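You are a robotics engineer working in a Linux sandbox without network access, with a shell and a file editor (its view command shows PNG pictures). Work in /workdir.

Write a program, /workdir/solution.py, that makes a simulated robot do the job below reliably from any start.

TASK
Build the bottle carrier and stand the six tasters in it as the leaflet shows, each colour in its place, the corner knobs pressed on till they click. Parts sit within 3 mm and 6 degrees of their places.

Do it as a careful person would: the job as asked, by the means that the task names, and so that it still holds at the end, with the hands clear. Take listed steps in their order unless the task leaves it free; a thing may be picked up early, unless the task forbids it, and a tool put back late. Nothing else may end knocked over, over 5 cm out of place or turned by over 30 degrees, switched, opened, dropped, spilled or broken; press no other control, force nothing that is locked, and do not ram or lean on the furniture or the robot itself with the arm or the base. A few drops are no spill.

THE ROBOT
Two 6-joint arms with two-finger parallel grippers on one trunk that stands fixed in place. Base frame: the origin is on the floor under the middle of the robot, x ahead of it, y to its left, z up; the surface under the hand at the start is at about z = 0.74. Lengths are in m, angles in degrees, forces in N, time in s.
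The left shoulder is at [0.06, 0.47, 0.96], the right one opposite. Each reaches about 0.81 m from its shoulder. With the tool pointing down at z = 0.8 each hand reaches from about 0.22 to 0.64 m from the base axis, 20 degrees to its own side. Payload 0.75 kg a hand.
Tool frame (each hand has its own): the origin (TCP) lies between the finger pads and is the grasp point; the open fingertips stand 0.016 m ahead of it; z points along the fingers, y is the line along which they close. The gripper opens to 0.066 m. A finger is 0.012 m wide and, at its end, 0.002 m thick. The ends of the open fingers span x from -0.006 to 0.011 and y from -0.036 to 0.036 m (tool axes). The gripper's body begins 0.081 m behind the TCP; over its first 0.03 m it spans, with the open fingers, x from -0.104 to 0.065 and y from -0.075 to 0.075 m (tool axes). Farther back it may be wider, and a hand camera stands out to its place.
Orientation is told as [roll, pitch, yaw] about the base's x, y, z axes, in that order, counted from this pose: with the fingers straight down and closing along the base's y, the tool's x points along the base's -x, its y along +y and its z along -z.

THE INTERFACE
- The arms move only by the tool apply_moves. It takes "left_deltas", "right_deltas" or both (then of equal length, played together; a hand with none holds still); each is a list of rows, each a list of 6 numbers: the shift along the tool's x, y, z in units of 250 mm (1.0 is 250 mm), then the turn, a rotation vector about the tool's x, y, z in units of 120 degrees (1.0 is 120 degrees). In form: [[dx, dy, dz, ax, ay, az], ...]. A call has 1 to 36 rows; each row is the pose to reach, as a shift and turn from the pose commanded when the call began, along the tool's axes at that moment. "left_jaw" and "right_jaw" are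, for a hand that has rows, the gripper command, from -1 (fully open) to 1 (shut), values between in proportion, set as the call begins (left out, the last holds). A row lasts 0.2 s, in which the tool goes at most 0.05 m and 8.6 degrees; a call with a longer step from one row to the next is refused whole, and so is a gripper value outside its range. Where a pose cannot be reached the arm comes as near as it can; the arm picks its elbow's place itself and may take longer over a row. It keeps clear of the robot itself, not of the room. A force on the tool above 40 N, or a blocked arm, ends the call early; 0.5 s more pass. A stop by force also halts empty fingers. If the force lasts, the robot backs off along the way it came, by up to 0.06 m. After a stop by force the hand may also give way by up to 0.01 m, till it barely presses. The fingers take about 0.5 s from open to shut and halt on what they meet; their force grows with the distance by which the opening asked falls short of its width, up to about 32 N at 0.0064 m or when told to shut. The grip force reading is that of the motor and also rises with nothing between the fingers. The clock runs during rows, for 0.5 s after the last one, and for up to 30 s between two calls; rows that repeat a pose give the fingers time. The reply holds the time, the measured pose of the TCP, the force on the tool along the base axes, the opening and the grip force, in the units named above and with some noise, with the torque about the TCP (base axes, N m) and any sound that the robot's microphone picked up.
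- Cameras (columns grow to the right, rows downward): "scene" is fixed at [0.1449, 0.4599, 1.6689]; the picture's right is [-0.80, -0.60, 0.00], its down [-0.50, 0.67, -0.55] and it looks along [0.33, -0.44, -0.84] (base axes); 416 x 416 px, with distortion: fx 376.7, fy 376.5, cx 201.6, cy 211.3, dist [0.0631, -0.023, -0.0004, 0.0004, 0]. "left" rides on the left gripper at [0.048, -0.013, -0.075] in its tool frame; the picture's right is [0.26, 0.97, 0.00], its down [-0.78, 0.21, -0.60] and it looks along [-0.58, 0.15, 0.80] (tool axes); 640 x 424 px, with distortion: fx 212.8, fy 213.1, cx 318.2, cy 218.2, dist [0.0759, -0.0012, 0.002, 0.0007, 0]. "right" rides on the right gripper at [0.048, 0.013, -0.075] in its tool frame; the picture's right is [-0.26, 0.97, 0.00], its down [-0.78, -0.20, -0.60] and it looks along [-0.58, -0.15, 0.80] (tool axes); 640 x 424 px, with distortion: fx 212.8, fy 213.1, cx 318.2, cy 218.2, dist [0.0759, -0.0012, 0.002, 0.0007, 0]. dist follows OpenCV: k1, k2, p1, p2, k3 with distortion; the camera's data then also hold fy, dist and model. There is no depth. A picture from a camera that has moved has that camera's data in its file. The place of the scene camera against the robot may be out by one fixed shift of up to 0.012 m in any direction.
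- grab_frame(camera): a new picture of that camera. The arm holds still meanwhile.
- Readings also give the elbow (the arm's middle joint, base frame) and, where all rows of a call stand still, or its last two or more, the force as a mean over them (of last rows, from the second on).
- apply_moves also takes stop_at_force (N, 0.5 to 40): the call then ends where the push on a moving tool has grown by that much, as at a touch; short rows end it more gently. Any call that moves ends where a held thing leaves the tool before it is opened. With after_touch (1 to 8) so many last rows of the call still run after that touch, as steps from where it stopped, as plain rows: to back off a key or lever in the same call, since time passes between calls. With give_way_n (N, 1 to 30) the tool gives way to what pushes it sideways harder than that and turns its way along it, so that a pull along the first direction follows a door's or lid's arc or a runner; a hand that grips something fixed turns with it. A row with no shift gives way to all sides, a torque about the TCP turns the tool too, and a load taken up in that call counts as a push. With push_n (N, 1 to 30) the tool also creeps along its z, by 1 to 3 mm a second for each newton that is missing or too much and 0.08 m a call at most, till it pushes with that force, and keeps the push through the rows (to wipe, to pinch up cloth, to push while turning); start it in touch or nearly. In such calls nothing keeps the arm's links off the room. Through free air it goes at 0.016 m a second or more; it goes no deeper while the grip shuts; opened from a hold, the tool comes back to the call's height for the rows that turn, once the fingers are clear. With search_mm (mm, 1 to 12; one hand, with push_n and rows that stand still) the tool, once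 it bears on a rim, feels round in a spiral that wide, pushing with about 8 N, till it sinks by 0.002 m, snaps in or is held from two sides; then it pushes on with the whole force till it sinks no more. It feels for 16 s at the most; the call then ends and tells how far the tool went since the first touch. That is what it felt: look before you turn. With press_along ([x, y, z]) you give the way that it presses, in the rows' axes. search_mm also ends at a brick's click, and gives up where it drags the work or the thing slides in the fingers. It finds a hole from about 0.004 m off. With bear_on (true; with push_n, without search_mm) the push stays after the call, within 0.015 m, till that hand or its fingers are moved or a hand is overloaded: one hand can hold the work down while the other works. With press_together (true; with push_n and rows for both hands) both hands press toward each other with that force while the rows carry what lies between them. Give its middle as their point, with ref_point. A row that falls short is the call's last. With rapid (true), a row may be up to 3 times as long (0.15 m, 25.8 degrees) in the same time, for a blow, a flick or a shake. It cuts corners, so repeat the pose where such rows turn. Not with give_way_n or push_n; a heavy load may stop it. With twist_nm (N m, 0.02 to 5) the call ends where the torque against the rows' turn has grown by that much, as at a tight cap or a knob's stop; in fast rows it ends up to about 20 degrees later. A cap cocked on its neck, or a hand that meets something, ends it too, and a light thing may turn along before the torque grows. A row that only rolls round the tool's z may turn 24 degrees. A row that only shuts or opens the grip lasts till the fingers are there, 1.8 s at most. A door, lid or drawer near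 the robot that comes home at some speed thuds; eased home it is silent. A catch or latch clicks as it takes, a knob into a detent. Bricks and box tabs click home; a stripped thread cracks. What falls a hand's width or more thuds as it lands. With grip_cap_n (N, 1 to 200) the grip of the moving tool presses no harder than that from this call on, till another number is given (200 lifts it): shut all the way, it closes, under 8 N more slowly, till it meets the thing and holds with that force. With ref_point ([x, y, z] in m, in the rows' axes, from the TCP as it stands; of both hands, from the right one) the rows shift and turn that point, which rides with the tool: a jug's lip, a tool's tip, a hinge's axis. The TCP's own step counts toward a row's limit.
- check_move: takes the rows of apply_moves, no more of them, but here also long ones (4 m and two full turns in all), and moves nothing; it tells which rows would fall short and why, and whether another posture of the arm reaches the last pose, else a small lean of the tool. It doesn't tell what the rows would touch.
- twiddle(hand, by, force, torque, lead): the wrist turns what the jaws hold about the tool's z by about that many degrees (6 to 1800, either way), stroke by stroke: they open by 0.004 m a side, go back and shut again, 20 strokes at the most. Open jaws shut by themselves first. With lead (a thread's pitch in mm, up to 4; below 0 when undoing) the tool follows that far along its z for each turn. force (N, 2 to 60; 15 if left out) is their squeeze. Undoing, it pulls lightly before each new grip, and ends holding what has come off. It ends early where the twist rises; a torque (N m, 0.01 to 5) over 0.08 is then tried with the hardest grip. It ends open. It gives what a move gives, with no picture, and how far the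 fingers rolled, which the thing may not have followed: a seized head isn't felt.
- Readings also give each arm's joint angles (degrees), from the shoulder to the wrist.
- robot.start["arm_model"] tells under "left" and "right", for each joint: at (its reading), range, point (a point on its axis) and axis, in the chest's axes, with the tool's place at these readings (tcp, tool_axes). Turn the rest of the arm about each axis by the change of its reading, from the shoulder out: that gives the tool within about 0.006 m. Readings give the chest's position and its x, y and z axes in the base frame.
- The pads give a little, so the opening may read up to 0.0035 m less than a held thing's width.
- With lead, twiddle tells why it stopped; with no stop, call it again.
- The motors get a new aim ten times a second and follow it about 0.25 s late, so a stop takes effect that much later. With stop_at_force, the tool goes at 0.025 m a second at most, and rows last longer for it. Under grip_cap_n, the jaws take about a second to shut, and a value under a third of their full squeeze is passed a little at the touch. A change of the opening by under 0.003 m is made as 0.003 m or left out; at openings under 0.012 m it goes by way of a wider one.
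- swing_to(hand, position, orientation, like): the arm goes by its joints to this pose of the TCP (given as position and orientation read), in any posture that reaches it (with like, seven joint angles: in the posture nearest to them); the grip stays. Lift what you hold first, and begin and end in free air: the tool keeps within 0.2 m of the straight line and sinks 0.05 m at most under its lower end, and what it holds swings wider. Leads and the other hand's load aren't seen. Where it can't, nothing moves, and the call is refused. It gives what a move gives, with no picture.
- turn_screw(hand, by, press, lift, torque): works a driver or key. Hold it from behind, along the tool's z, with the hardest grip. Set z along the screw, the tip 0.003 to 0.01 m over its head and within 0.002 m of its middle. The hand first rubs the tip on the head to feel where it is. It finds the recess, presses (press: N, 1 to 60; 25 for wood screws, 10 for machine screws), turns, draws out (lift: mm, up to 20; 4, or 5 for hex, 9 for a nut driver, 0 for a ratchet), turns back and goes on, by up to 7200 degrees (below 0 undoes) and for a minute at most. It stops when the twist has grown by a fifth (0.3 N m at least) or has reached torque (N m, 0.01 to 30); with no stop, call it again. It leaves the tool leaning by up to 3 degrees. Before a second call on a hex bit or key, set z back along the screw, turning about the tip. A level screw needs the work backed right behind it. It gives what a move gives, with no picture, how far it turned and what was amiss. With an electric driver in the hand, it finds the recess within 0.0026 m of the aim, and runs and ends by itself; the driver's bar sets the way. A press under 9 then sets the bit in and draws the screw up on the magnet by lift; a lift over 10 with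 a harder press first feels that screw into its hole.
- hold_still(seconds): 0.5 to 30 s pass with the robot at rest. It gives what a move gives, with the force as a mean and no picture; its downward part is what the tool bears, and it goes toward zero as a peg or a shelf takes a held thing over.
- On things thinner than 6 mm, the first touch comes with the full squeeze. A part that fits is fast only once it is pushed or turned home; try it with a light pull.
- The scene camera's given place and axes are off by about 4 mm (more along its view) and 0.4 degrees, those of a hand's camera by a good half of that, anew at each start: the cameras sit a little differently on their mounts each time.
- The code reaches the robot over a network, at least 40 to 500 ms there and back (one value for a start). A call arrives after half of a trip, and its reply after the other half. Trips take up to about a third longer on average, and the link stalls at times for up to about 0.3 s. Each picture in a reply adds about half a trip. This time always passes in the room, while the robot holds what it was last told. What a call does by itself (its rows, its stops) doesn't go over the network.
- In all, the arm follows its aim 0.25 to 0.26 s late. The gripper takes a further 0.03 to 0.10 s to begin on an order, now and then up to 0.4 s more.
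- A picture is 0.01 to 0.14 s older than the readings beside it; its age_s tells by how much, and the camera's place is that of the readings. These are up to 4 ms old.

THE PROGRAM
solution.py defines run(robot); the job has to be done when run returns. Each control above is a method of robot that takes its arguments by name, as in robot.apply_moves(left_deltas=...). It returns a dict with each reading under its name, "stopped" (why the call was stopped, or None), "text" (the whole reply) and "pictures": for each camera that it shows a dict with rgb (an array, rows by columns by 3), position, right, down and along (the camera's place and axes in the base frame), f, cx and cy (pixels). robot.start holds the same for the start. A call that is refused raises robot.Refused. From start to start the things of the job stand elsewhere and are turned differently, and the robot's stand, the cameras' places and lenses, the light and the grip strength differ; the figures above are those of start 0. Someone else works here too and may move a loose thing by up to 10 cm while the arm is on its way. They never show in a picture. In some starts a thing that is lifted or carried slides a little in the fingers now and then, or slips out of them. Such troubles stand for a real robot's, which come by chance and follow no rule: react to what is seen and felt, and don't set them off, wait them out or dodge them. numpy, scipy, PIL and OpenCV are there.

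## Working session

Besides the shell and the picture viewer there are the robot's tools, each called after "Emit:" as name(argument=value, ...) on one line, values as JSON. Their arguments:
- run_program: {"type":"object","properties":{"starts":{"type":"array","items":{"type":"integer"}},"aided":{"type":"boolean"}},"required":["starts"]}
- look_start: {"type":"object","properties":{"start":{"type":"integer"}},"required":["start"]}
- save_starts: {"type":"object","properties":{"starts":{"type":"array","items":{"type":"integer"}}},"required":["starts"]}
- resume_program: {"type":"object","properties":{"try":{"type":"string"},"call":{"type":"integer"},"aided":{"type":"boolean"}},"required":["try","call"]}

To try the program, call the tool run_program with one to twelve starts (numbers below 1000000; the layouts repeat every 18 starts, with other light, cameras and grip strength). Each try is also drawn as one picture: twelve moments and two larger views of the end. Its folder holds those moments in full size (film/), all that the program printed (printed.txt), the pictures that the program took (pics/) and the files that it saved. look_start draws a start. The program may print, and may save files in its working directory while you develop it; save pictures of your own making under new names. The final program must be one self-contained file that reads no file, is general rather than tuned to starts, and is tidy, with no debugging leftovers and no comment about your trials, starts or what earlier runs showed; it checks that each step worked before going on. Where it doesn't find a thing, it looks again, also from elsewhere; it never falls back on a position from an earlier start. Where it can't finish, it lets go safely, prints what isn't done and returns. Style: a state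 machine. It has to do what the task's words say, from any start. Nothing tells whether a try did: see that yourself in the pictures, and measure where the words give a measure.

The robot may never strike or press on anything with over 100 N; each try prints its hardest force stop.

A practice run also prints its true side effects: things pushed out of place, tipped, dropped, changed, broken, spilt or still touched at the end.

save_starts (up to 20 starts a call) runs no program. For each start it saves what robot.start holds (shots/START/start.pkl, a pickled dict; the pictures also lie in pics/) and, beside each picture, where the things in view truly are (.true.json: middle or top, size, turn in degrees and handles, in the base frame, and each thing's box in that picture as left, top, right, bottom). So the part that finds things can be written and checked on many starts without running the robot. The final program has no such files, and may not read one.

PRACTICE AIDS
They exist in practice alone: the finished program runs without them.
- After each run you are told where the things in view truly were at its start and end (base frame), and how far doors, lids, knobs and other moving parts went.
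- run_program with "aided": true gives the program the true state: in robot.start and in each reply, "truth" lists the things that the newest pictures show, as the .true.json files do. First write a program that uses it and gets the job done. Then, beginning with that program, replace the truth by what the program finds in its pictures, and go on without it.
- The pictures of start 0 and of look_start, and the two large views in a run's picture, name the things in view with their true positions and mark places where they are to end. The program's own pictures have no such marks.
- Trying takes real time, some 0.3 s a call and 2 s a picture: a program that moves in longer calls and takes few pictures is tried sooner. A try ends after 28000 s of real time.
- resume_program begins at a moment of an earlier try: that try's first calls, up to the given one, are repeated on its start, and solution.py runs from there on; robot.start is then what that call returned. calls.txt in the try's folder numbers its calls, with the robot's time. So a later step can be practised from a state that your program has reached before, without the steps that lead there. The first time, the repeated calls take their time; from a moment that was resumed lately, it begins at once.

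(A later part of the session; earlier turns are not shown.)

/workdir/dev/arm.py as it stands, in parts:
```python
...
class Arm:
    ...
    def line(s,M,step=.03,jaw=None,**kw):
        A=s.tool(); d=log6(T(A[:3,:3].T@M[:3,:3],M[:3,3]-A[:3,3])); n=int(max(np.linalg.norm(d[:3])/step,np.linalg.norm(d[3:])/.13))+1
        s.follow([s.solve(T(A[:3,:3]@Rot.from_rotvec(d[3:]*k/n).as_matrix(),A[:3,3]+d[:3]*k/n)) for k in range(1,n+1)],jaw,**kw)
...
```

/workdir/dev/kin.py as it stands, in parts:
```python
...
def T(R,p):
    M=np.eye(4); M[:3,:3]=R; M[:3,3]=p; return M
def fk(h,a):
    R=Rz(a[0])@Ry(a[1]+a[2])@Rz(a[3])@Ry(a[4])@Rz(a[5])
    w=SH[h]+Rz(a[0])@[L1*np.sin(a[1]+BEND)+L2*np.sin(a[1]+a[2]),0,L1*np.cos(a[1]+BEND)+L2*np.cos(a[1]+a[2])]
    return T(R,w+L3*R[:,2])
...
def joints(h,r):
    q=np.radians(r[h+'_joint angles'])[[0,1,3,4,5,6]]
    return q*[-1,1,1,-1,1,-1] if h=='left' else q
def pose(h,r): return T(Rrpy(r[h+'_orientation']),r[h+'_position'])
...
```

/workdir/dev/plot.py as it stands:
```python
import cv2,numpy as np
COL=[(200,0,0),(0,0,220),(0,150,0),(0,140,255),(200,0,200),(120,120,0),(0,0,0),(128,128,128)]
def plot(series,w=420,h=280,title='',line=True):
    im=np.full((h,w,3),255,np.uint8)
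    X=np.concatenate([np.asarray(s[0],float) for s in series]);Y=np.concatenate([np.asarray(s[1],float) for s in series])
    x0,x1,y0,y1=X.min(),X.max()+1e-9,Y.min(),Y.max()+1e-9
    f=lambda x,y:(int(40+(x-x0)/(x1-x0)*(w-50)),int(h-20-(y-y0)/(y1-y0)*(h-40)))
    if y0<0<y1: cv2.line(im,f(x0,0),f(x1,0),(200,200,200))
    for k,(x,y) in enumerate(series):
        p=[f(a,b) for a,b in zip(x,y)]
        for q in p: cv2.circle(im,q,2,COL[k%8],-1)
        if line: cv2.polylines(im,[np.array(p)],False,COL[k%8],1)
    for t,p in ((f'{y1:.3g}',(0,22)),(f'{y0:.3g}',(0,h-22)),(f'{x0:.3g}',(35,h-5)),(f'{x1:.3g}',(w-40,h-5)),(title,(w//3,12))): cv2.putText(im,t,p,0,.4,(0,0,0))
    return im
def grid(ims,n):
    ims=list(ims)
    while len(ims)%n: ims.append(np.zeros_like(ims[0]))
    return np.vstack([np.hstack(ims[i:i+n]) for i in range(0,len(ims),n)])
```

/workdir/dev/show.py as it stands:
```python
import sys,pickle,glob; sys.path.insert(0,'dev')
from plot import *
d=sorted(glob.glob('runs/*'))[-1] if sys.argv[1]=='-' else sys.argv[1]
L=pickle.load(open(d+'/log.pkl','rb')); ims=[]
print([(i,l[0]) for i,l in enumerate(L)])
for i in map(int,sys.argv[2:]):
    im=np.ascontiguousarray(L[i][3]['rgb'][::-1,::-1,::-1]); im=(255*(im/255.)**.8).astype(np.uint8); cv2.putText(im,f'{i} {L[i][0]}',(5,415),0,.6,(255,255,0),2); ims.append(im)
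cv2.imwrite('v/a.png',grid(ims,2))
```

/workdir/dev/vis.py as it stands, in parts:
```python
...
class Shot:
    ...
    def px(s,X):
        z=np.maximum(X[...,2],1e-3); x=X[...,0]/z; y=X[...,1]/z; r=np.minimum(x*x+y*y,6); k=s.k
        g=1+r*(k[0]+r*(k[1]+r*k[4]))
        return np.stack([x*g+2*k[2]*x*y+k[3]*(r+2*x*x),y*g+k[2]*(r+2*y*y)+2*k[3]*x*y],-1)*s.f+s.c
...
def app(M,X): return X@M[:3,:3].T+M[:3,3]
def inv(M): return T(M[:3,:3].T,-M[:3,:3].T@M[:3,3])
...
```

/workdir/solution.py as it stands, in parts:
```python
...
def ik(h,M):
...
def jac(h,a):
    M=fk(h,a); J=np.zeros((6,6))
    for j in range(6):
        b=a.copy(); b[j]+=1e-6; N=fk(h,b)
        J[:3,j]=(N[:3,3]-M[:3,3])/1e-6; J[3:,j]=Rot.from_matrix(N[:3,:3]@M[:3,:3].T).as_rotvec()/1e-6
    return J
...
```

View /workdir/v/a.png

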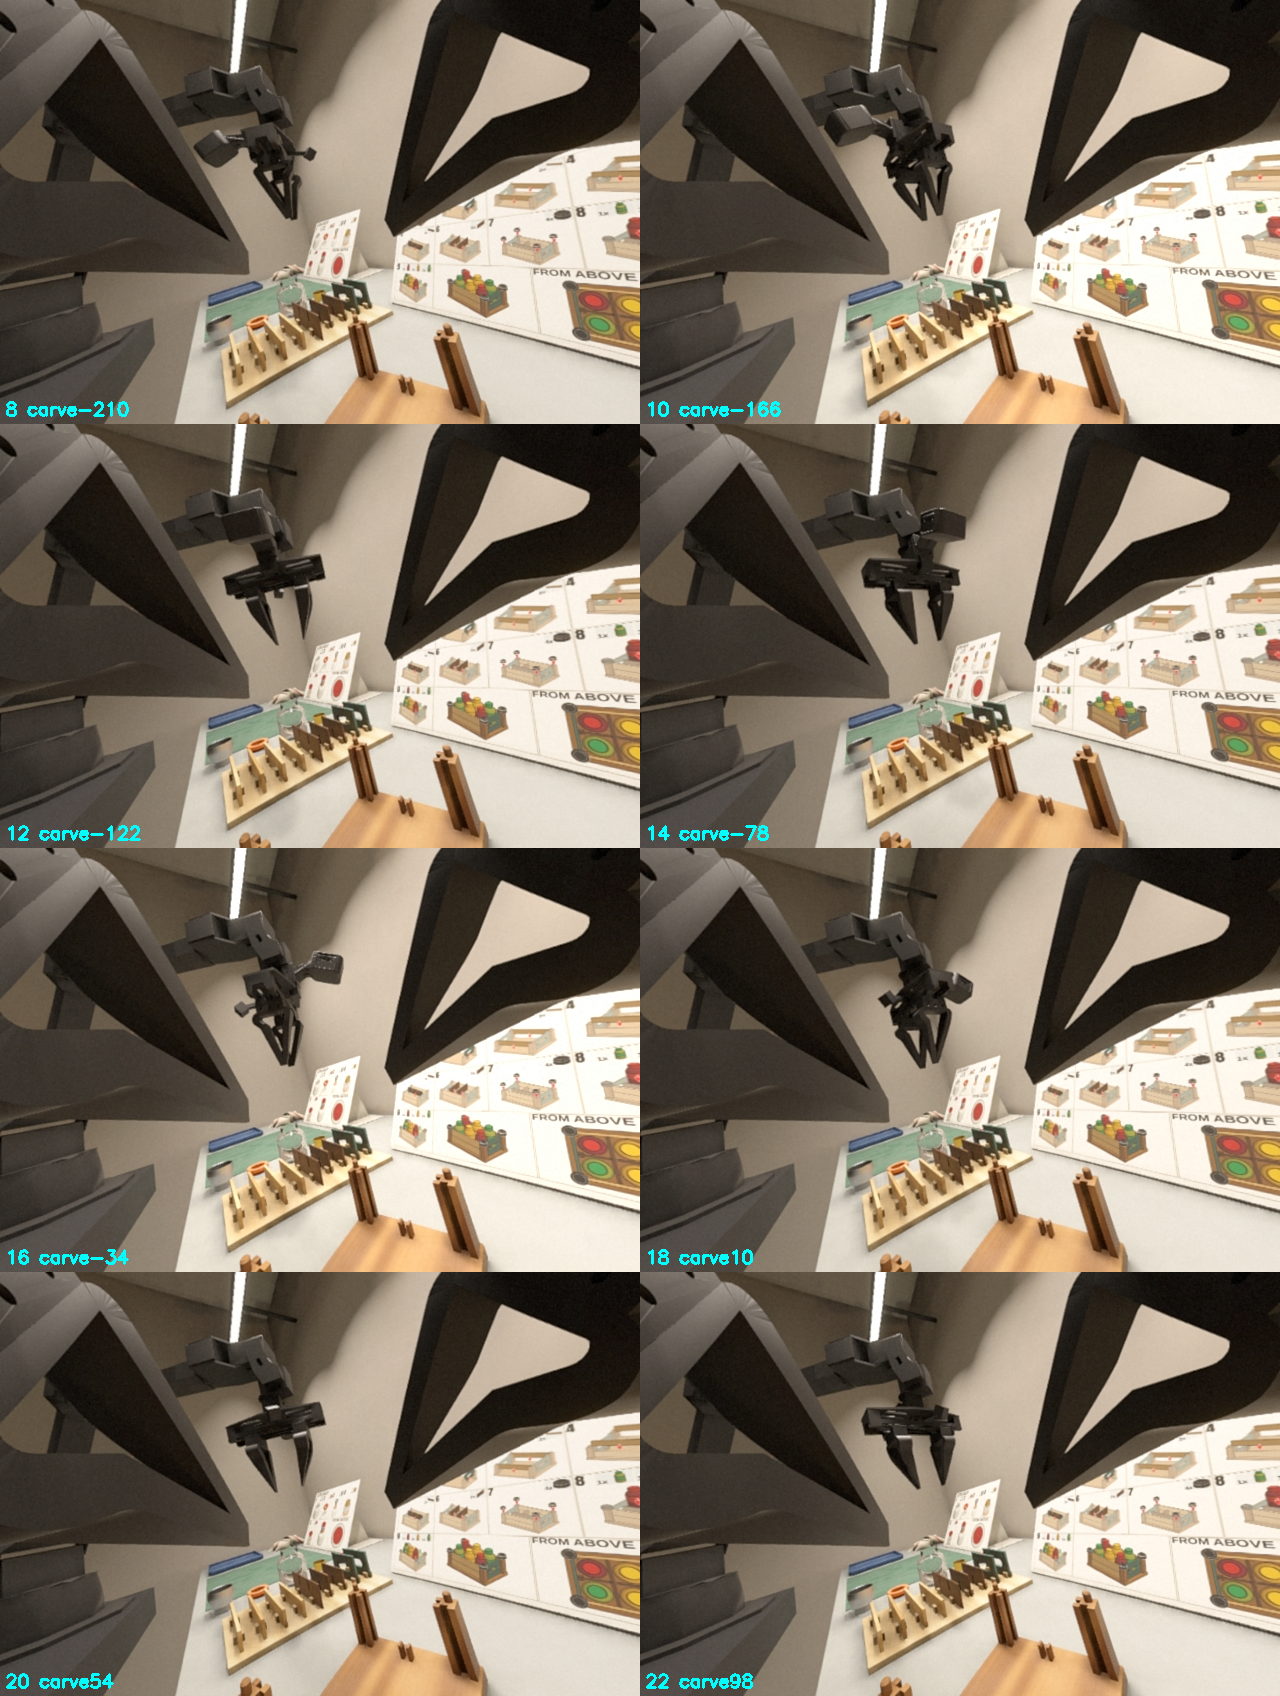

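```bash
cd /workdir && cat > dev/carve.py <<'E'
import sys; sys.path.insert(0,'dev')
from vis import *; from plot import *
L=pickle.load(open('runs/011_start0/log.pkl','rb'))[8:]
st=.001
xs=np.arange(-.13,.09,st*2); ys=np.arange(-.09,.09,st); zs=np.arange(-.2,.03,st*2)
G=np.stack(np.meshgrid(xs,ys,zs,indexing='ij'),-1).reshape(-1,3).astype(np.float32)
cnt=np.zeros(len(G),np.int8)
mount=np.array([.0477,.0126,-.0751])
for tag,h,r,pic,tool,Lt in L:
    s=Shot(pic); s.c-=.4
    Mr=pose('right',r); Rc=Mr[:3,:3].T@s.T[:3,:3]
    C=tool@T(Rc,mount)@T(np.eye(3),[0,.0004,.0021])
    g=pic['rgb'].astype(float).mean(2)
    uv=s.px(app(inv(C)@Lt,G)).astype(np.float32)
    v=g[np.clip(np.round(uv[:,1]).astype(int),0,423),np.clip(np.round(uv[:,0]).astype(int),0,639)]
    cnt+=(v>105)
V=(cnt<=1).reshape(len(xs),len(ys),len(zs))
for k in range(len(zs)-1,-1,-2):
    i=np.argwhere(V[:,:,k])
    if len(i):
        y=ys[i[:,1]]; 
        print('z %.0f x %.0f..%.0f y %.0f..%.0f'%(zs[k]*1e3,xs[i[:,0].min()]*1e3,xs[i[:,0].max()]*1e3,y.min()*1e3,y.max()*1e3))
a=cv2.resize(V.any(1).T.astype(np.uint8)*255,None,fx=6,fy=6,interpolation=0); b=cv2.resize(V.any(0).T.astype(np.uint8)*255,None,fx=3,fy=6,interpolation=0)
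cv2.imwrite('v/a.png',np.hstack([a,b]))
E
python3 dev/carve.py
```

```text
z 8 x 2..6 y -23..22
z 4 x -2..6 y -25..24
z 0 x -4..8 y -28..26
z -4 x -8..10 y -29..29
z -8 x -10..12 y -31..31
z -12 x -12..12 y -33..33
z -16 x -14..14 y -36..35
z -20 x -18..16 y -38..36
z -24 x -20..16 y -40..38
z -28 x -22..18 y -41..41
z -32 x -24..20 y -42..43
z -36 x -24..22 y -46..46
z -40 x -26..24 y -48..47
z -44 x -28..26 y -50..48
z -48 x -28..28 y -45..49
z -52 x -30..30 y -52..51
z -56 x -28..30 y -51..50
z -60 x -28..26 y -52..50
z -64 x -30..24 y -52..50
z -68 x -28..28 y -53..51
z -72 x -30..34 y -67..64
z -76 x -36..54 y -73..71
z -80 x -30..56 y -76..75
z -84 x -36..60 y -77..77
z -88 x -38..60 y -78..77
z -92 x -40..50 y -77..77
z -96 x -100..44 y -76..75
z -100 x -108..42 y -77..76
z -104 x -112..42 y -74..74
z -108 x -116..42 y -73..74
z -112 x -118..46 y -67..64
z -116 x -118..50 y -59..53
z -120 x -116..52 y -52..62
z -124 x -118..56 y -56..58
z -128 x -118..58 y -59..56
z -132 x -118..64 y -63..64
z -136 x -118..66 y -62..72
z -140 x -120..72 y -64..79
z -144 x -120..86 y -68..83
z -148 x -120..88 y -73..85
z -152 x -122..88 y -75..85
z -156 x -120..88 y -80..87
z -160 x -124..88 y -85..89
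z -164 x -122..88 y -90..89
z -168 x -122..88 y -90..89
z -172 x -112..88 y -90..89
z -176 x -116..88 y -90..89
z -180 x -118..88 y -90..89
z -184 x -120..88 y -90..89
z -188 x -124..88 y -90..89
z -192 x -128..88 y -90..89
z -196 x -130..88 y -90..89
z -200 x -130..88 y -90..89
```

View /workdir/v/a.png

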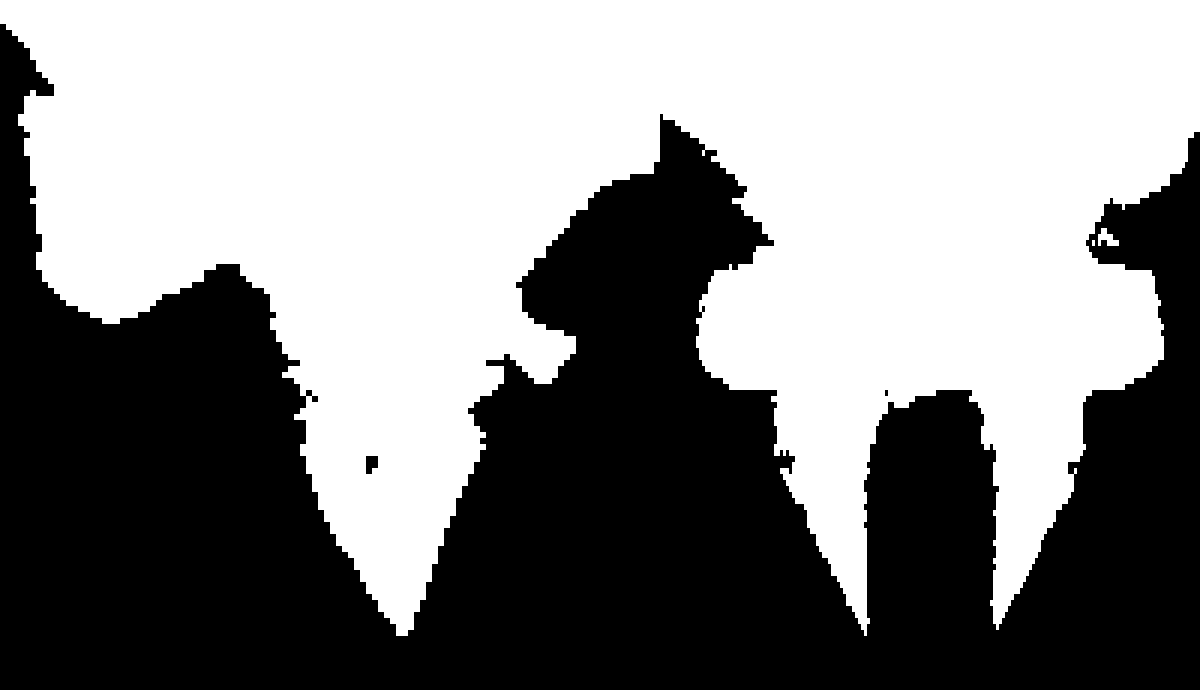

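```bash
cd /workdir
sed -n '/^def run/,$p' runs/008_start0/solution.py | head -40; cat > dev/k1.py <<'E'
import sys; sys.path.insert(0,'dev')
from vis import *; from plot import *
np.set_printoptions(precision=3,suppress=True,linewidth=200)
for st in (0,10):
  L=pickle.load(open(f'runs/008_start{st}/log.pkl','rb'))
  X=[];Y=[]
  for h,a,sg,r1,g1,r2,g2 in L[1:]:
    t=[];q=[]
    for r in (r1,r2):
        m=ik(h,pose(h,r)); t.append(jac(h,m).T@np.r_[r[h+'_wrist_force'],r[h+'_ft_torque']]); q.append(m)
    X.append(q[0]-q[1]); Y.append(t[0]-t[1])
  X=np.array(X);Y=np.array(Y)
  print(st,(X*Y).sum(0)/(X*X).sum(0),[round(np.corrcoef(X[:,j],Y[:,j])[0,1],2) for j in range(6)], np.abs(Y).mean(0)/2,np.degrees(np.abs(X).mean(0))/2)
  del L
E
python3 dev/k1.py
```

```text
def run(robot):
    log=[]; t0=time.time(); rng=np.random.default_rng(1)
    tr={t['name']:t for t in robot.start['truth']}; b=tr['carrier base']; c=np.array(b['centre'])
    log.append(robot.start)
    park={'left':[0.3,0.35,1.05],'right':[0.3,-0.35,1.05]}
    cmd={}
    for h in park:
        robot.swing_to(hand=h,position=park[h],orientation=[0,0,0]); cmd[h]=ik(h,P(park[h],[0,0,0]))
    def go(h,a,jaw=None):
        while True:
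            C=fk(h,cmd[h]); n=int((np.abs(a-cmd[h])*[1.2,1.3,1.1,1,1,1]).sum()/np.radians(7))+1; n=max(n,int((np.abs(a-cmd[h])*[.7,.7,.5,.2,.2,0]).sum()/.045)+1); m=min(n,34)
            seq=[cmd[h]+(a-cmd[h])*k/n for k in range(1,m+1)]
            kw={h+'_deltas':[row(C,fk(h,q)) for q in seq+seq[-1:]]}
            if jaw is not None: kw[h+'_jaw']=jaw
            r=robot.apply_moves(**kw); cmd[h]=seq[-1]
            if r['stopped']: print(r['text'])
            if m==n: return {k:v for k,v in r.items() if k not in('truth','pictures')}
    for h,N in (('left',36),('right',20)):
        k=0
        while k<N:
            yaw=rng.uniform(-130,100) if h=='left' else rng.uniform(-100,130)
            R=Rot.from_rotvec(np.r_[rng.normal(0,.2,2),0]).as_matrix()@Rrpy([0,0,yaw])
            tgt=c if h=='right' or k<24 else np.array([tr['long divider']['centre'][0]+rng.uniform(-.1,.1),tr['long divider']['centre'][1],.78])
            p=np.r_[tgt[:2]+rng.uniform(-.07,.07,2),rng.uniform(.90,.98)]
            a=ik(h,T(R,p))
            if a is None or a[2]<.6 or abs(a[5])>2.8 or a[4]<.3 or a[4]>2.1 or a[1]>1.1: continue
            k+=1; s=rng.choice([-1,1],6)*np.radians(2.5); s[1]=-abs(s[1])
            go(h,a+s,-1); r1=go(h,a); g1=robot.grab_frame(camera=h)['pictures'][h]
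            s[1]=-np.radians(2.2); s[2]=abs(s[2])*np.sign(s[2])
            go(h,a-s); r2=go(h,a); g2=robot.grab_frame(camera=h)['pictures'][h] if k%3==0 else None
            log.append((h,a,s,r1,g1,r2,g2))
        go(h,ik(h,P(park[h],[0,0,0])))
    print(time.time()-t0)
    pickle.dump(log,open('log.pkl','wb'))
0 [ 64.302  40.669 216.584  14.127  16.348  14.446] [np.float64(0.55), np.float64(0.09), np.float64(0.83), np.float64(0.25), np.float64(0.26), np.float64(0.89)] [0.347 1.075 1.663 0.113 1.179 0.083] [0.226 0.804 0.368 0.125 0.169 0.28 ]
10 [ 65.667  49.555 157.212  21.979  93.02   14.123] [np.float64(0.57), np.float64(0.14), np.float64(0.81), np.float64(0.42), np.float64(0.16), np.float64(0.89)] [0.319 1.167 1.668 0.12  1.092 0.086] [0.205 0.717 0.403 0.148 0.165 0.295]
```

```bash
cd /workdir && cat > dev/f1.py <<'E'
import sys; sys.path.insert(0,'dev')
from vis import *; from plot import *
L=pickle.load(open('runs/009_start0/log.pkl','rb'))
ims=[]
for k in (0,1,2):
    tag,h,r,pic,tool=L[k]; s=Shot(pic); s.c-=.4
    Mr=pose(h,r); Rc=Mr[:3,:3].T@s.T[:3,:3]
    C=T(Rc,[.0477,-.0126,-.0751])@T(np.eye(3),np.array([-1.17,-1.05,-3.96])/1000)
    w=r[h+'_gripper_width']; print(w,C)
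    for sg in (-1,1):
        xs=np.arange(-.04,.04,.0002); zs=np.arange(-.07,.025,.0002)
        X,Z=np.meshgrid(xs,zs); G=np.stack([X,np.full_like(X,sg*w/2),Z],-1)
        uv=s.px(app(inv(C),G)).astype(np.float32)
        im=cv2.remap(np.ascontiguousarray(pic['rgb'][...,::-1]),uv[...,0],uv[...,1],cv2.INTER_CUBIC); im=(255*(im/255.)**.55).astype(np.uint8)
        for x in range(0,400,50): cv2.line(im,(x,0),(x,474),(0,255,0) if x==200 else (120,120,0))
        for z in range(0,475,50): cv2.line(im,(0,z),(400,z),(0,255,0) if z==350 else (120,120,0))
        ims.append(im)
cv2.imwrite('v/a.png',grid([ims[i] for i in (0,2,4,1,3,5)],3))
E
python3 dev/f1.py
```

```text
0.0659 [[ 2.54003166e-01 -7.76514108e-01 -5.76635268e-01  5.05016318e-02]
 [ 9.67203064e-01  2.03437968e-01  1.52089532e-01 -1.45475120e-02]
 [-7.90160505e-04 -5.96354621e-01  8.02720712e-01 -7.76516772e-02]
 [ 0.00000000e+00  0.00000000e+00  0.00000000e+00  1.00000000e+00]]
0.04 [[ 0.2538146  -0.77576852 -0.57772082  0.05050537]
 [ 0.96725189  0.20271186  0.15274709 -0.01454941]
 [-0.00138552 -0.597571    0.8018148  -0.07764612]
 [ 0.          0.          0.          1.        ]]
0.02 [[ 2.53624281e-01 -7.76710595e-01 -5.76537401e-01  5.05018938e-02]
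 [ 9.67302722e-01  2.03399462e-01  1.51506112e-01 -1.45452778e-02]
 [-4.09005103e-04 -5.96111826e-01  8.02901316e-01 -7.76530933e-02]
 [ 0.00000000e+00  0.00000000e+00  0.00000000e+00  1.00000000e+00]]
```

View /workdir/v/a.png

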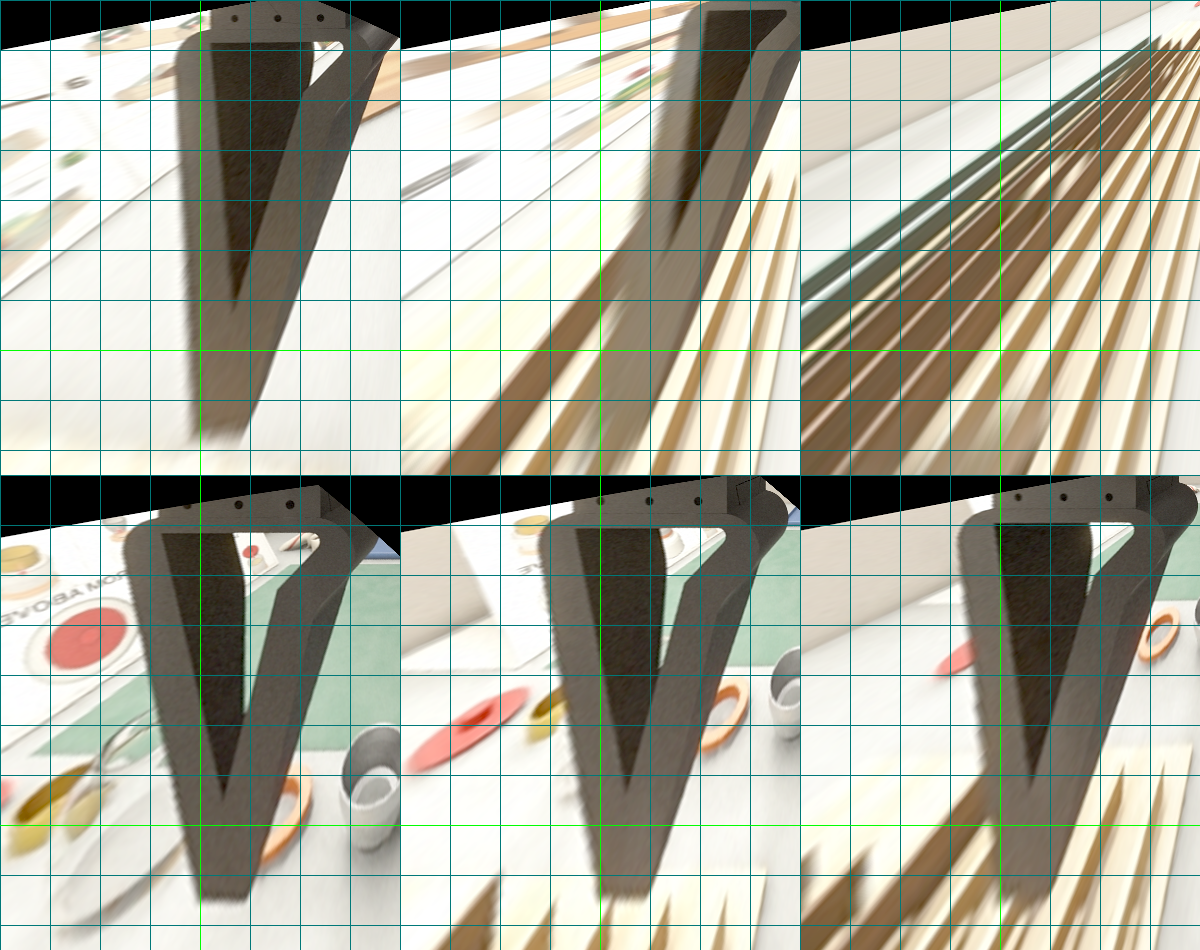

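```bash
cd /workdir && python3 - <<'E'
import sys; sys.path.insert(0,'dev')
from vis import *; from plot import *
L=pickle.load(open('runs/009_start0/log.pkl','rb'))
ims=[]
for k in (0,1,2,3,4,12):
    im=np.ascontiguousarray(L[k][3]['rgb'][...,::-1]); im=(255*(im/255.)**.55).astype(np.uint8)
    for x in range(0,640,100): cv2.line(im,(x,0),(x,8),(255,0,0))
    for y in range(0,424,100): cv2.line(im,(0,y),(8,y),(255,0,0))
    ims.append(im)
cv2.imwrite('v/a.png',grid(ims,2))
E
```

```text
(no output)
```

View /workdir/v/a.png

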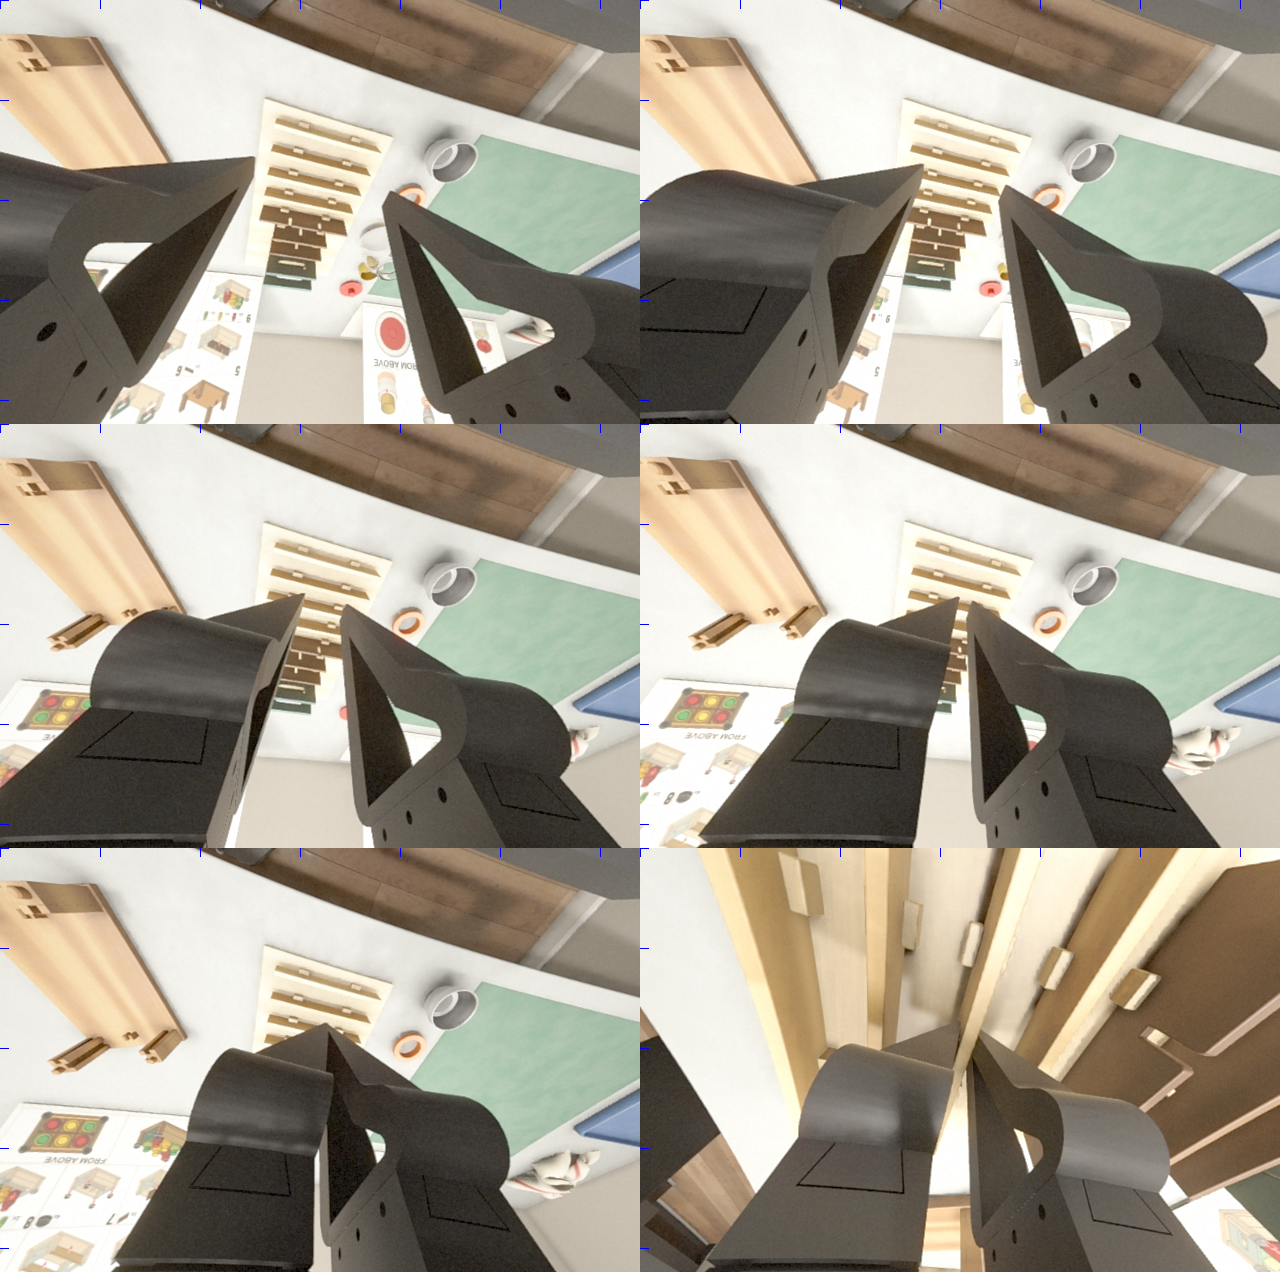

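```bash
cd /workdir && cat > dev/f2.py <<'E'
import sys; sys.path.insert(0,'dev')
from vis import *; from plot import *
from scipy.optimize import least_squares
np.set_printoptions(precision=2,suppress=True,linewidth=200)
L=pickle.load(open('runs/009_start0/log.pkl','rb'))
S=[];W=[]
for k in range(5):
    tag,h,r,pic,tool=L[k]; s=Shot(pic); s.c-=.4; S.append(s); W.append(r[h+'_gripper_width'])
Rc=Rot.from_matrix([pose('left',L[k][2])[:3,:3].T@S[k].T[:3,:3] for k in range(5)]).mean().as_matrix()
print(W,Rc)
C=T(Rc,[.0477,-.0126,-.0751])
F={'tipnear':[(0,-1,254,157),(1,-1,283,165),(2,-1,304,170),(3,-1,319,174),(0,1,389,191),(1,1,365,185),(2,1,347,180),(3,1,333,177)],
'tipfar':[(0,1,383,205),(1,1,359,198),(2,1,341,194),(3,1,327,191)],
'apex':[(0,-1,237,189),(0,1,399,222),(1,1,374,215),(2,1,353,211),(3,1,338,207)],
'holefar':[(0,-1,138,366),(0,1,444,395),(1,1,403,388),(2,1,370,382),(3,1,345,378)],
'screw':[(0,-1,46,331),(1,-1,162,337),(0,1,563,394),(1,1,495,380),(2,1,442,370),(3,1,405,365),(4,1,383,361)],
'bulge_in':[(2,-1,277,216),(3,-1,313,222),(4,-1,332,227)],
'bulge_out':[(1,-1,70,170),(2,-1,153,185),(3,-1,204,195),(4,-1,233,200)],
'neck_out':[(2,-1,90,285),(3,-1,154,291),(4,-1,187,294)],
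'back_out':[(3,-1,60,415),(4,-1,116,412)],
'back_in':[(2,-1,208,415),(3,-1,275,415),(4,-1,313,415)],
}
names=list(F)
def res(p):
    M=tr_(0,p[0],0)@C; o=[]
    for i,n in enumerate(names):
        x,y,z=p[1+3*i:4+3*i]
        for k,sg,u,v in F[n]: o.append(S[k].px(app(inv(M),np.array([x,sg*(y+W[k]/2),z])))-[u,v])
    return np.ravel(o)
tr_=lambda *p:T(np.eye(3),p)
r=least_squares(res,np.r_[0,np.tile([0,.003,-.02],len(names))],x_scale=.001,loss='soft_l1')
print(r.x[0]*1e3,np.abs(r.fun).mean())
for i,n in enumerate(names): print(n,r.x[1+3*i:4+3*i]*1e3)
E
python3 dev/f2.py
```

```text
[0.0659, 0.04, 0.02, 0.0059, 0.0] [[ 0.25 -0.78 -0.58]
 [ 0.97  0.2   0.15]
 [-0.   -0.6   0.8 ]]
-2.0899102658139075 1.066984208752654
tipnear [ 5.93  0.24 18.01]
tipfar [-1.96  0.29 17.89]
apex [-0.84  3.92  2.91]
holefar [-19.37   7.39 -52.84]
screw [  9.81   7.93 -59.28]
bulge_in [ 24.44   6.04 -44.6 ]
bulge_out [ 25.64  24.79 -44.89]
neck_out [ 19.44  24.81 -58.15]
back_out [ 25.11  22.71 -70.19]
back_in [ 18.69   7.72 -68.74]
```

```bash
cd /workdir
python3 dev/show.py runs/010_start0 0 1 2 3 4 5 >/dev/null
```

```text
(no output)
```

View /workdir/v/a.png

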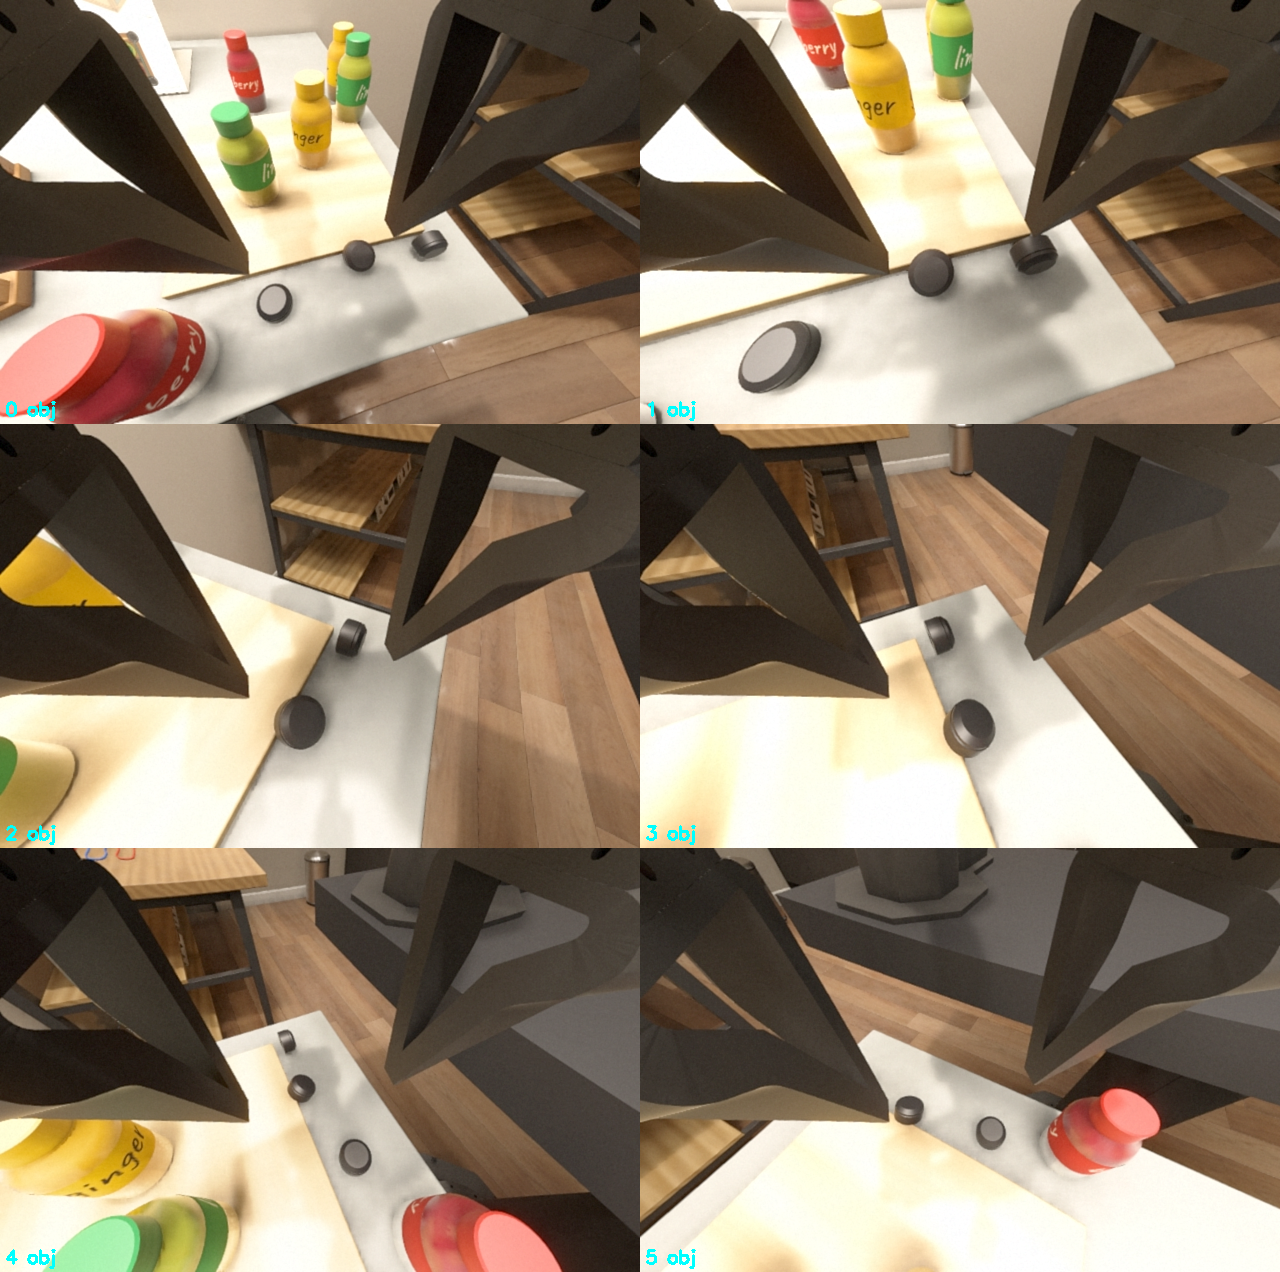

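```bash
cd /workdir && python3 - <<'E'
import sys; sys.path.insert(0,'dev')
from vis import *; from plot import *
L=pickle.load(open('runs/010_start0/log.pkl','rb')); M=pickle.load(open('runs/011_start0/log.pkl','rb'))
ims=[]
for Lk,u,v in ((L[0],274,302),(L[0],358,256),(L[0],429,243),(L[1],140,357),(L[1],291,272),(L[1],393,255),(L[2],299,298),(L[2],351,213),(L[3],329,303),(L[3],299,211),(M[0],386,318),(M[0],450,307),(M[5],510,326),(M[5],600,370),(M[2],342,313),(M[3],331,279)):
    im=np.ascontiguousarray(Lk[3]['rgb'][::-1,::-1,::-1]); im=(255*(im/255.)**.55).astype(np.uint8)
    c=cv2.getRectSubPix(im,(80,80),(u,v)); ims.append(cv2.resize(c,None,fx=3.75,fy=3.75,interpolation=cv2.INTER_CUBIC))
cv2.imwrite('v/a.png',grid(ims,4))
E
```

```text
(no output)
```

View /workdir/v/a.png

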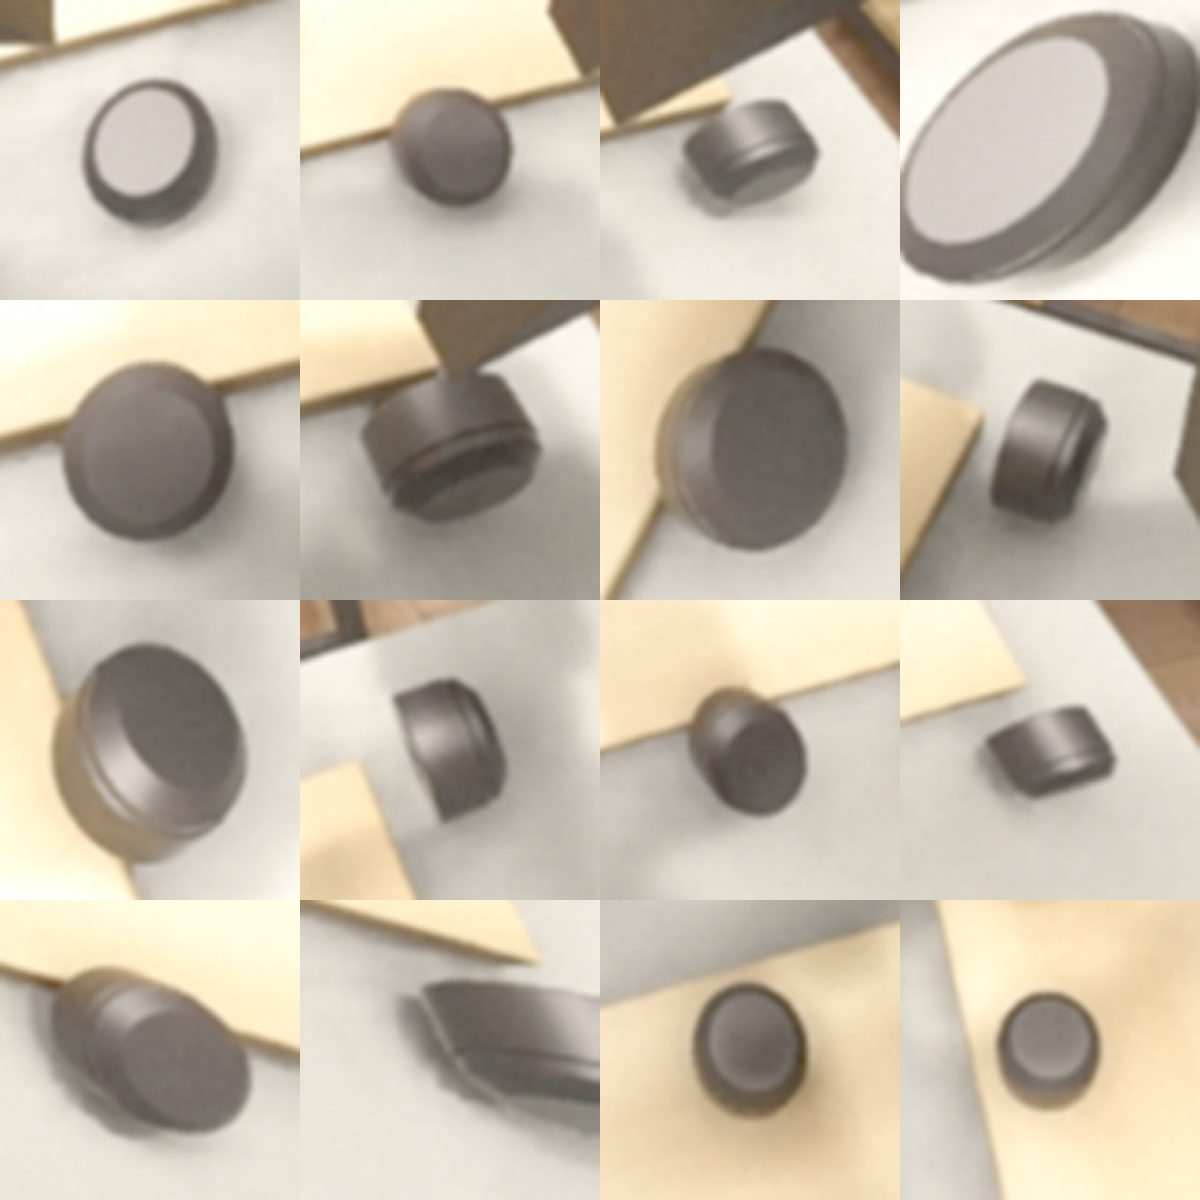

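```bash
cd /workdir && cat dev/t8.py; cat > dev/k2.py <<'E'
import sys; sys.path.insert(0,'dev')
from vis import *
np.set_printoptions(precision=3,suppress=True,linewidth=200)
for st in range(0,18,3):
    r=pickle.load(open(f'shots/{st}/start.pkl','rb')); o=[]
    for h in ('left','right'):
        s=Shot(r['pictures'][h]); M=inv(pose(h,r))@s.T; N=inv(fk(h,joints(h,r)))@s.T
        o+=[M[:3,3]*1e3,N[:3,3]*1e3,np.degrees(Rot.from_matrix(M[:3,:3]).as_euler('xyz'))]
    print(st,*o,np.array(r['chest position']),s.f)
print({k:(v if k!='rgb' else 0) for k,v in r['pictures']['left'].items()})
for st in (0,10):
  L=pickle.load(open(f'runs/008_start{st}/log.pkl','rb'))
  for hh in ('left','right'):
    A=[];b=[];Rs=[];E=[]
    for h,a,sg,r1,g1,r2,g2 in L[1:]:
        if h!=hh: continue
        s=Shot(g1); M=pose(h,r1); Rs.append(M[:3,:3].T@s.T[:3,:3]); E.append((s.T,M,joints(h,r1)))
    Rc=Rot.from_matrix(Rs).mean()
    for C,M,q in E: A.append(np.c_[C[:3,:3]@Rc.as_matrix().T,-np.eye(3)]); b.append(C[:3,3]-M[:3,3])
    A=np.vstack(A);b=np.concatenate(b);x=np.linalg.lstsq(A,b,rcond=None)[0]
    dd=np.degrees([ik(hh,C@inv(T(Rc.as_matrix(),x[:3])))-q for C,M,q in E])
    print(st,hh,x*1e3,(A@x-b).std()*1e3,Rc.as_euler('xyz',degrees=True),np.degrees((Rc.inv()*Rot.from_matrix(Rs)).as_rotvec()).std(0),dd.mean(0),dd.std(0))
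  del L
E
python3 dev/k2.py
```

```text
import sys; sys.path.insert(0,'dev')
from vis import *; from plot import *
from scipy.optimize import least_squares
np.set_printoptions(precision=2,suppress=True,linewidth=200)
F=[f for f in pickle.load(open('dev/fits2.pkl','rb')) if f['q']>.72 and f['n']>200]
U=np.array([1000]*3+[57.3]*3)
def lever(a):
    z=Ry(a[1]+a[2])@Rz(a[3])@Ry(a[4])
    return np.sin(a[1]+BEND),np.sin(a[1]+a[2]),z[0,2]
for st in (0,10):
  for h in ('left','right'):
    G=[f for f in F if f['st']==st and f['h']==h]
    Rm=exp(np.median([log6(inv(pose(h,f['r']))@f['C']) for f in G],0))[:3,:3]
    A=np.vstack([np.c_[pose(h,f['r'])[:3,:3],np.eye(3)] for f in G]); b=np.concatenate([f['C'][:3,3]-pose(h,f['r'])[:3,3] for f in G])
    c=np.linalg.lstsq(A,b,rcond=None)[0]; print(st,h,'mount',c*1000,'res',(b-A@c).std()*1000)
    Hm=T(Rm,[.0475,-.0125 if h=='left' else .0125,-.075])
    for f in G: f['a']=ik(h,f['C']@inv(Hm))
    for mode in (0,2):
        def res(x):
            o=[]
            for f in G:
                a=f['a']; l=lever(a); d=x[:6].copy()
                if mode&1: d+=x[15:21]*f['sg']
                if mode&2: d[1]+=x[21]*(l[0]-.7); d[2]+=x[22]*l[2]; d[4]+=x[23]*l[2]; d[3]+=x[24]*np.sin(a[3])*np.sin(a[4])
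                Ct=exp(np.r_[x[15:18],x[18:20],0])@fk(h,a+d)@Hm@exp(x[6:12]); O=f['O']@exp([x[12],x[13],0,0,0,x[14]])
                E=inv(f['M'])@inv(Ct)@O@T(np.eye(3),[0,0,0]); e=log6(T(np.eye(3),[0,0,-.04])@E@T(np.eye(3),[0,0,.04]))
                o.append(e*U*[1,1,1,3,3,3])
            return np.r_[np.concatenate(o),x[:6]*57.3/6,x[6:12]*U/[30,30,30,.4,.4,.4],x[12:15]*[1000,1000,57.3]/.4,x[15:18]*1000/30,x[18:21]*57.3/.01,x[21:]*57.3/3]
        r=least_squares(res,np.zeros(25),loss='soft_l1',f_scale=.5); x=r.x; e=r.fun[:6*len(G)].reshape(-1,6)/[1,1,1,3,3,3]
        print('  mode',mode,'dq',np.degrees(x[:6]),'mount',x[6:12]*U,'base',x[12:15]*[1000,1000,57.3],'\n        ex',x[15:18]*1000,np.degrees(x[18:]),'rms',np.sqrt((e**2).mean(0)))
0 [ 45.884 -13.112 -74.36 ] [ 46.415 -12.635 -74.101] [-36.59    0.05   75.241] [ 47.681  12.234 -75.167] [ 47.594  11.784 -75.139] [-36.612   0.047 104.896] [-0.    0.    0.96] [212.8 213.1]
3 [ 48.225 -10.869 -74.467] [ 48.798 -10.515 -74.312] [-36.519   0.104  75.171] [ 47.49   13.08  -75.472] [ 47.693  13.052 -74.73 ] [-36.512   0.036 104.806] [-0.    0.    0.96] [212.8 213.1]
6 [ 47.883 -11.484 -73.45 ] [ 48.131 -11.439 -73.342] [-36.632  -0.037  75.127] [ 47.084  12.632 -75.224] [ 47.274  12.334 -75.08 ] [-36.548  -0.008 104.79 ] [ 0.   -0.    0.96] [212.8 213.1]
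9 [ 49.507 -13.45  -74.568] [ 49.885 -13.53  -74.55 ] [-36.479   0.005  75.175] [ 48.091  12.688 -75.258] [ 47.941  12.149 -75.464] [-36.5    -0.038 104.767] [-0.   -0.    0.96] [212.8 213.1]
12 [ 49.596 -12.859 -74.577] [ 50.235 -12.751 -74.525] [-36.671   0.052  75.216] [ 48.244  12.84  -75.052] [ 47.928  12.332 -75.229] [-36.706  -0.039 104.82 ] [-0.   -0.    0.96] [212.8 213.1]
15 [ 46.288 -10.954 -74.364] [ 46.754 -10.629 -74.436] [-36.722  -0.051  75.131] [ 47.026  12.442 -75.236] [ 46.899  12.593 -75.249] [-36.698  -0.018 104.789] [0.   0.   0.96] [212.8 213.1]
{'position': array([0.232, 0.071, 1.151]), 'right': array([-0.255,  0.967,  0.021]), 'down': array([0.782, 0.193, 0.592]), 'along': array([ 0.569,  0.167, -0.805]), 'f': 212.8, 'cx': 318.2, 'cy': 218.2, 'fy': 213.1, 'dist': array([ 0.076, -0.001,  0.002,  0.001,  0.   ]), 'model': 'radial', 'age_s': 0.052, 'rgb': 0}
0 left [ 47.668 -12.699 -75.362  -1.927   0.387   1.062] 0.2767490662916824 [-36.628   0.026  75.264] [0.076 0.056 0.062] [ 0.079  0.388 -0.512  0.033  0.143  0.009] [0.084 0.117 0.262 0.077 0.171 0.106]
0 right [ 47.601  12.583 -75.111  -0.206   0.326   0.21 ] 0.27933827775065206 [-36.624  -0.013 104.916] [0.059 0.054 0.056] [-0.034 -0.164  0.288 -0.009 -0.151  0.03 ] [0.029 0.064 0.103 0.081 0.073 0.078]
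10 left [ 47.65  -12.684 -74.844  -0.232  -1.49    0.328] 0.21405319254779714 [-36.629  -0.029  75.213] [0.061 0.043 0.042] [ 0.149 -0.315  0.588  0.022 -0.303  0.078] [0.056 0.165 0.304 0.049 0.184 0.098]
10 right [ 47.76   12.601 -75.009  -0.368  -0.147   0.063] 0.24189877478108174 [-36.611  -0.044 104.854] [0.053 0.052 0.058] [-0.009  0.012 -0.058 -0.015  0.044  0.041] [0.028 0.045 0.069 0.079 0.075 0.062]
```

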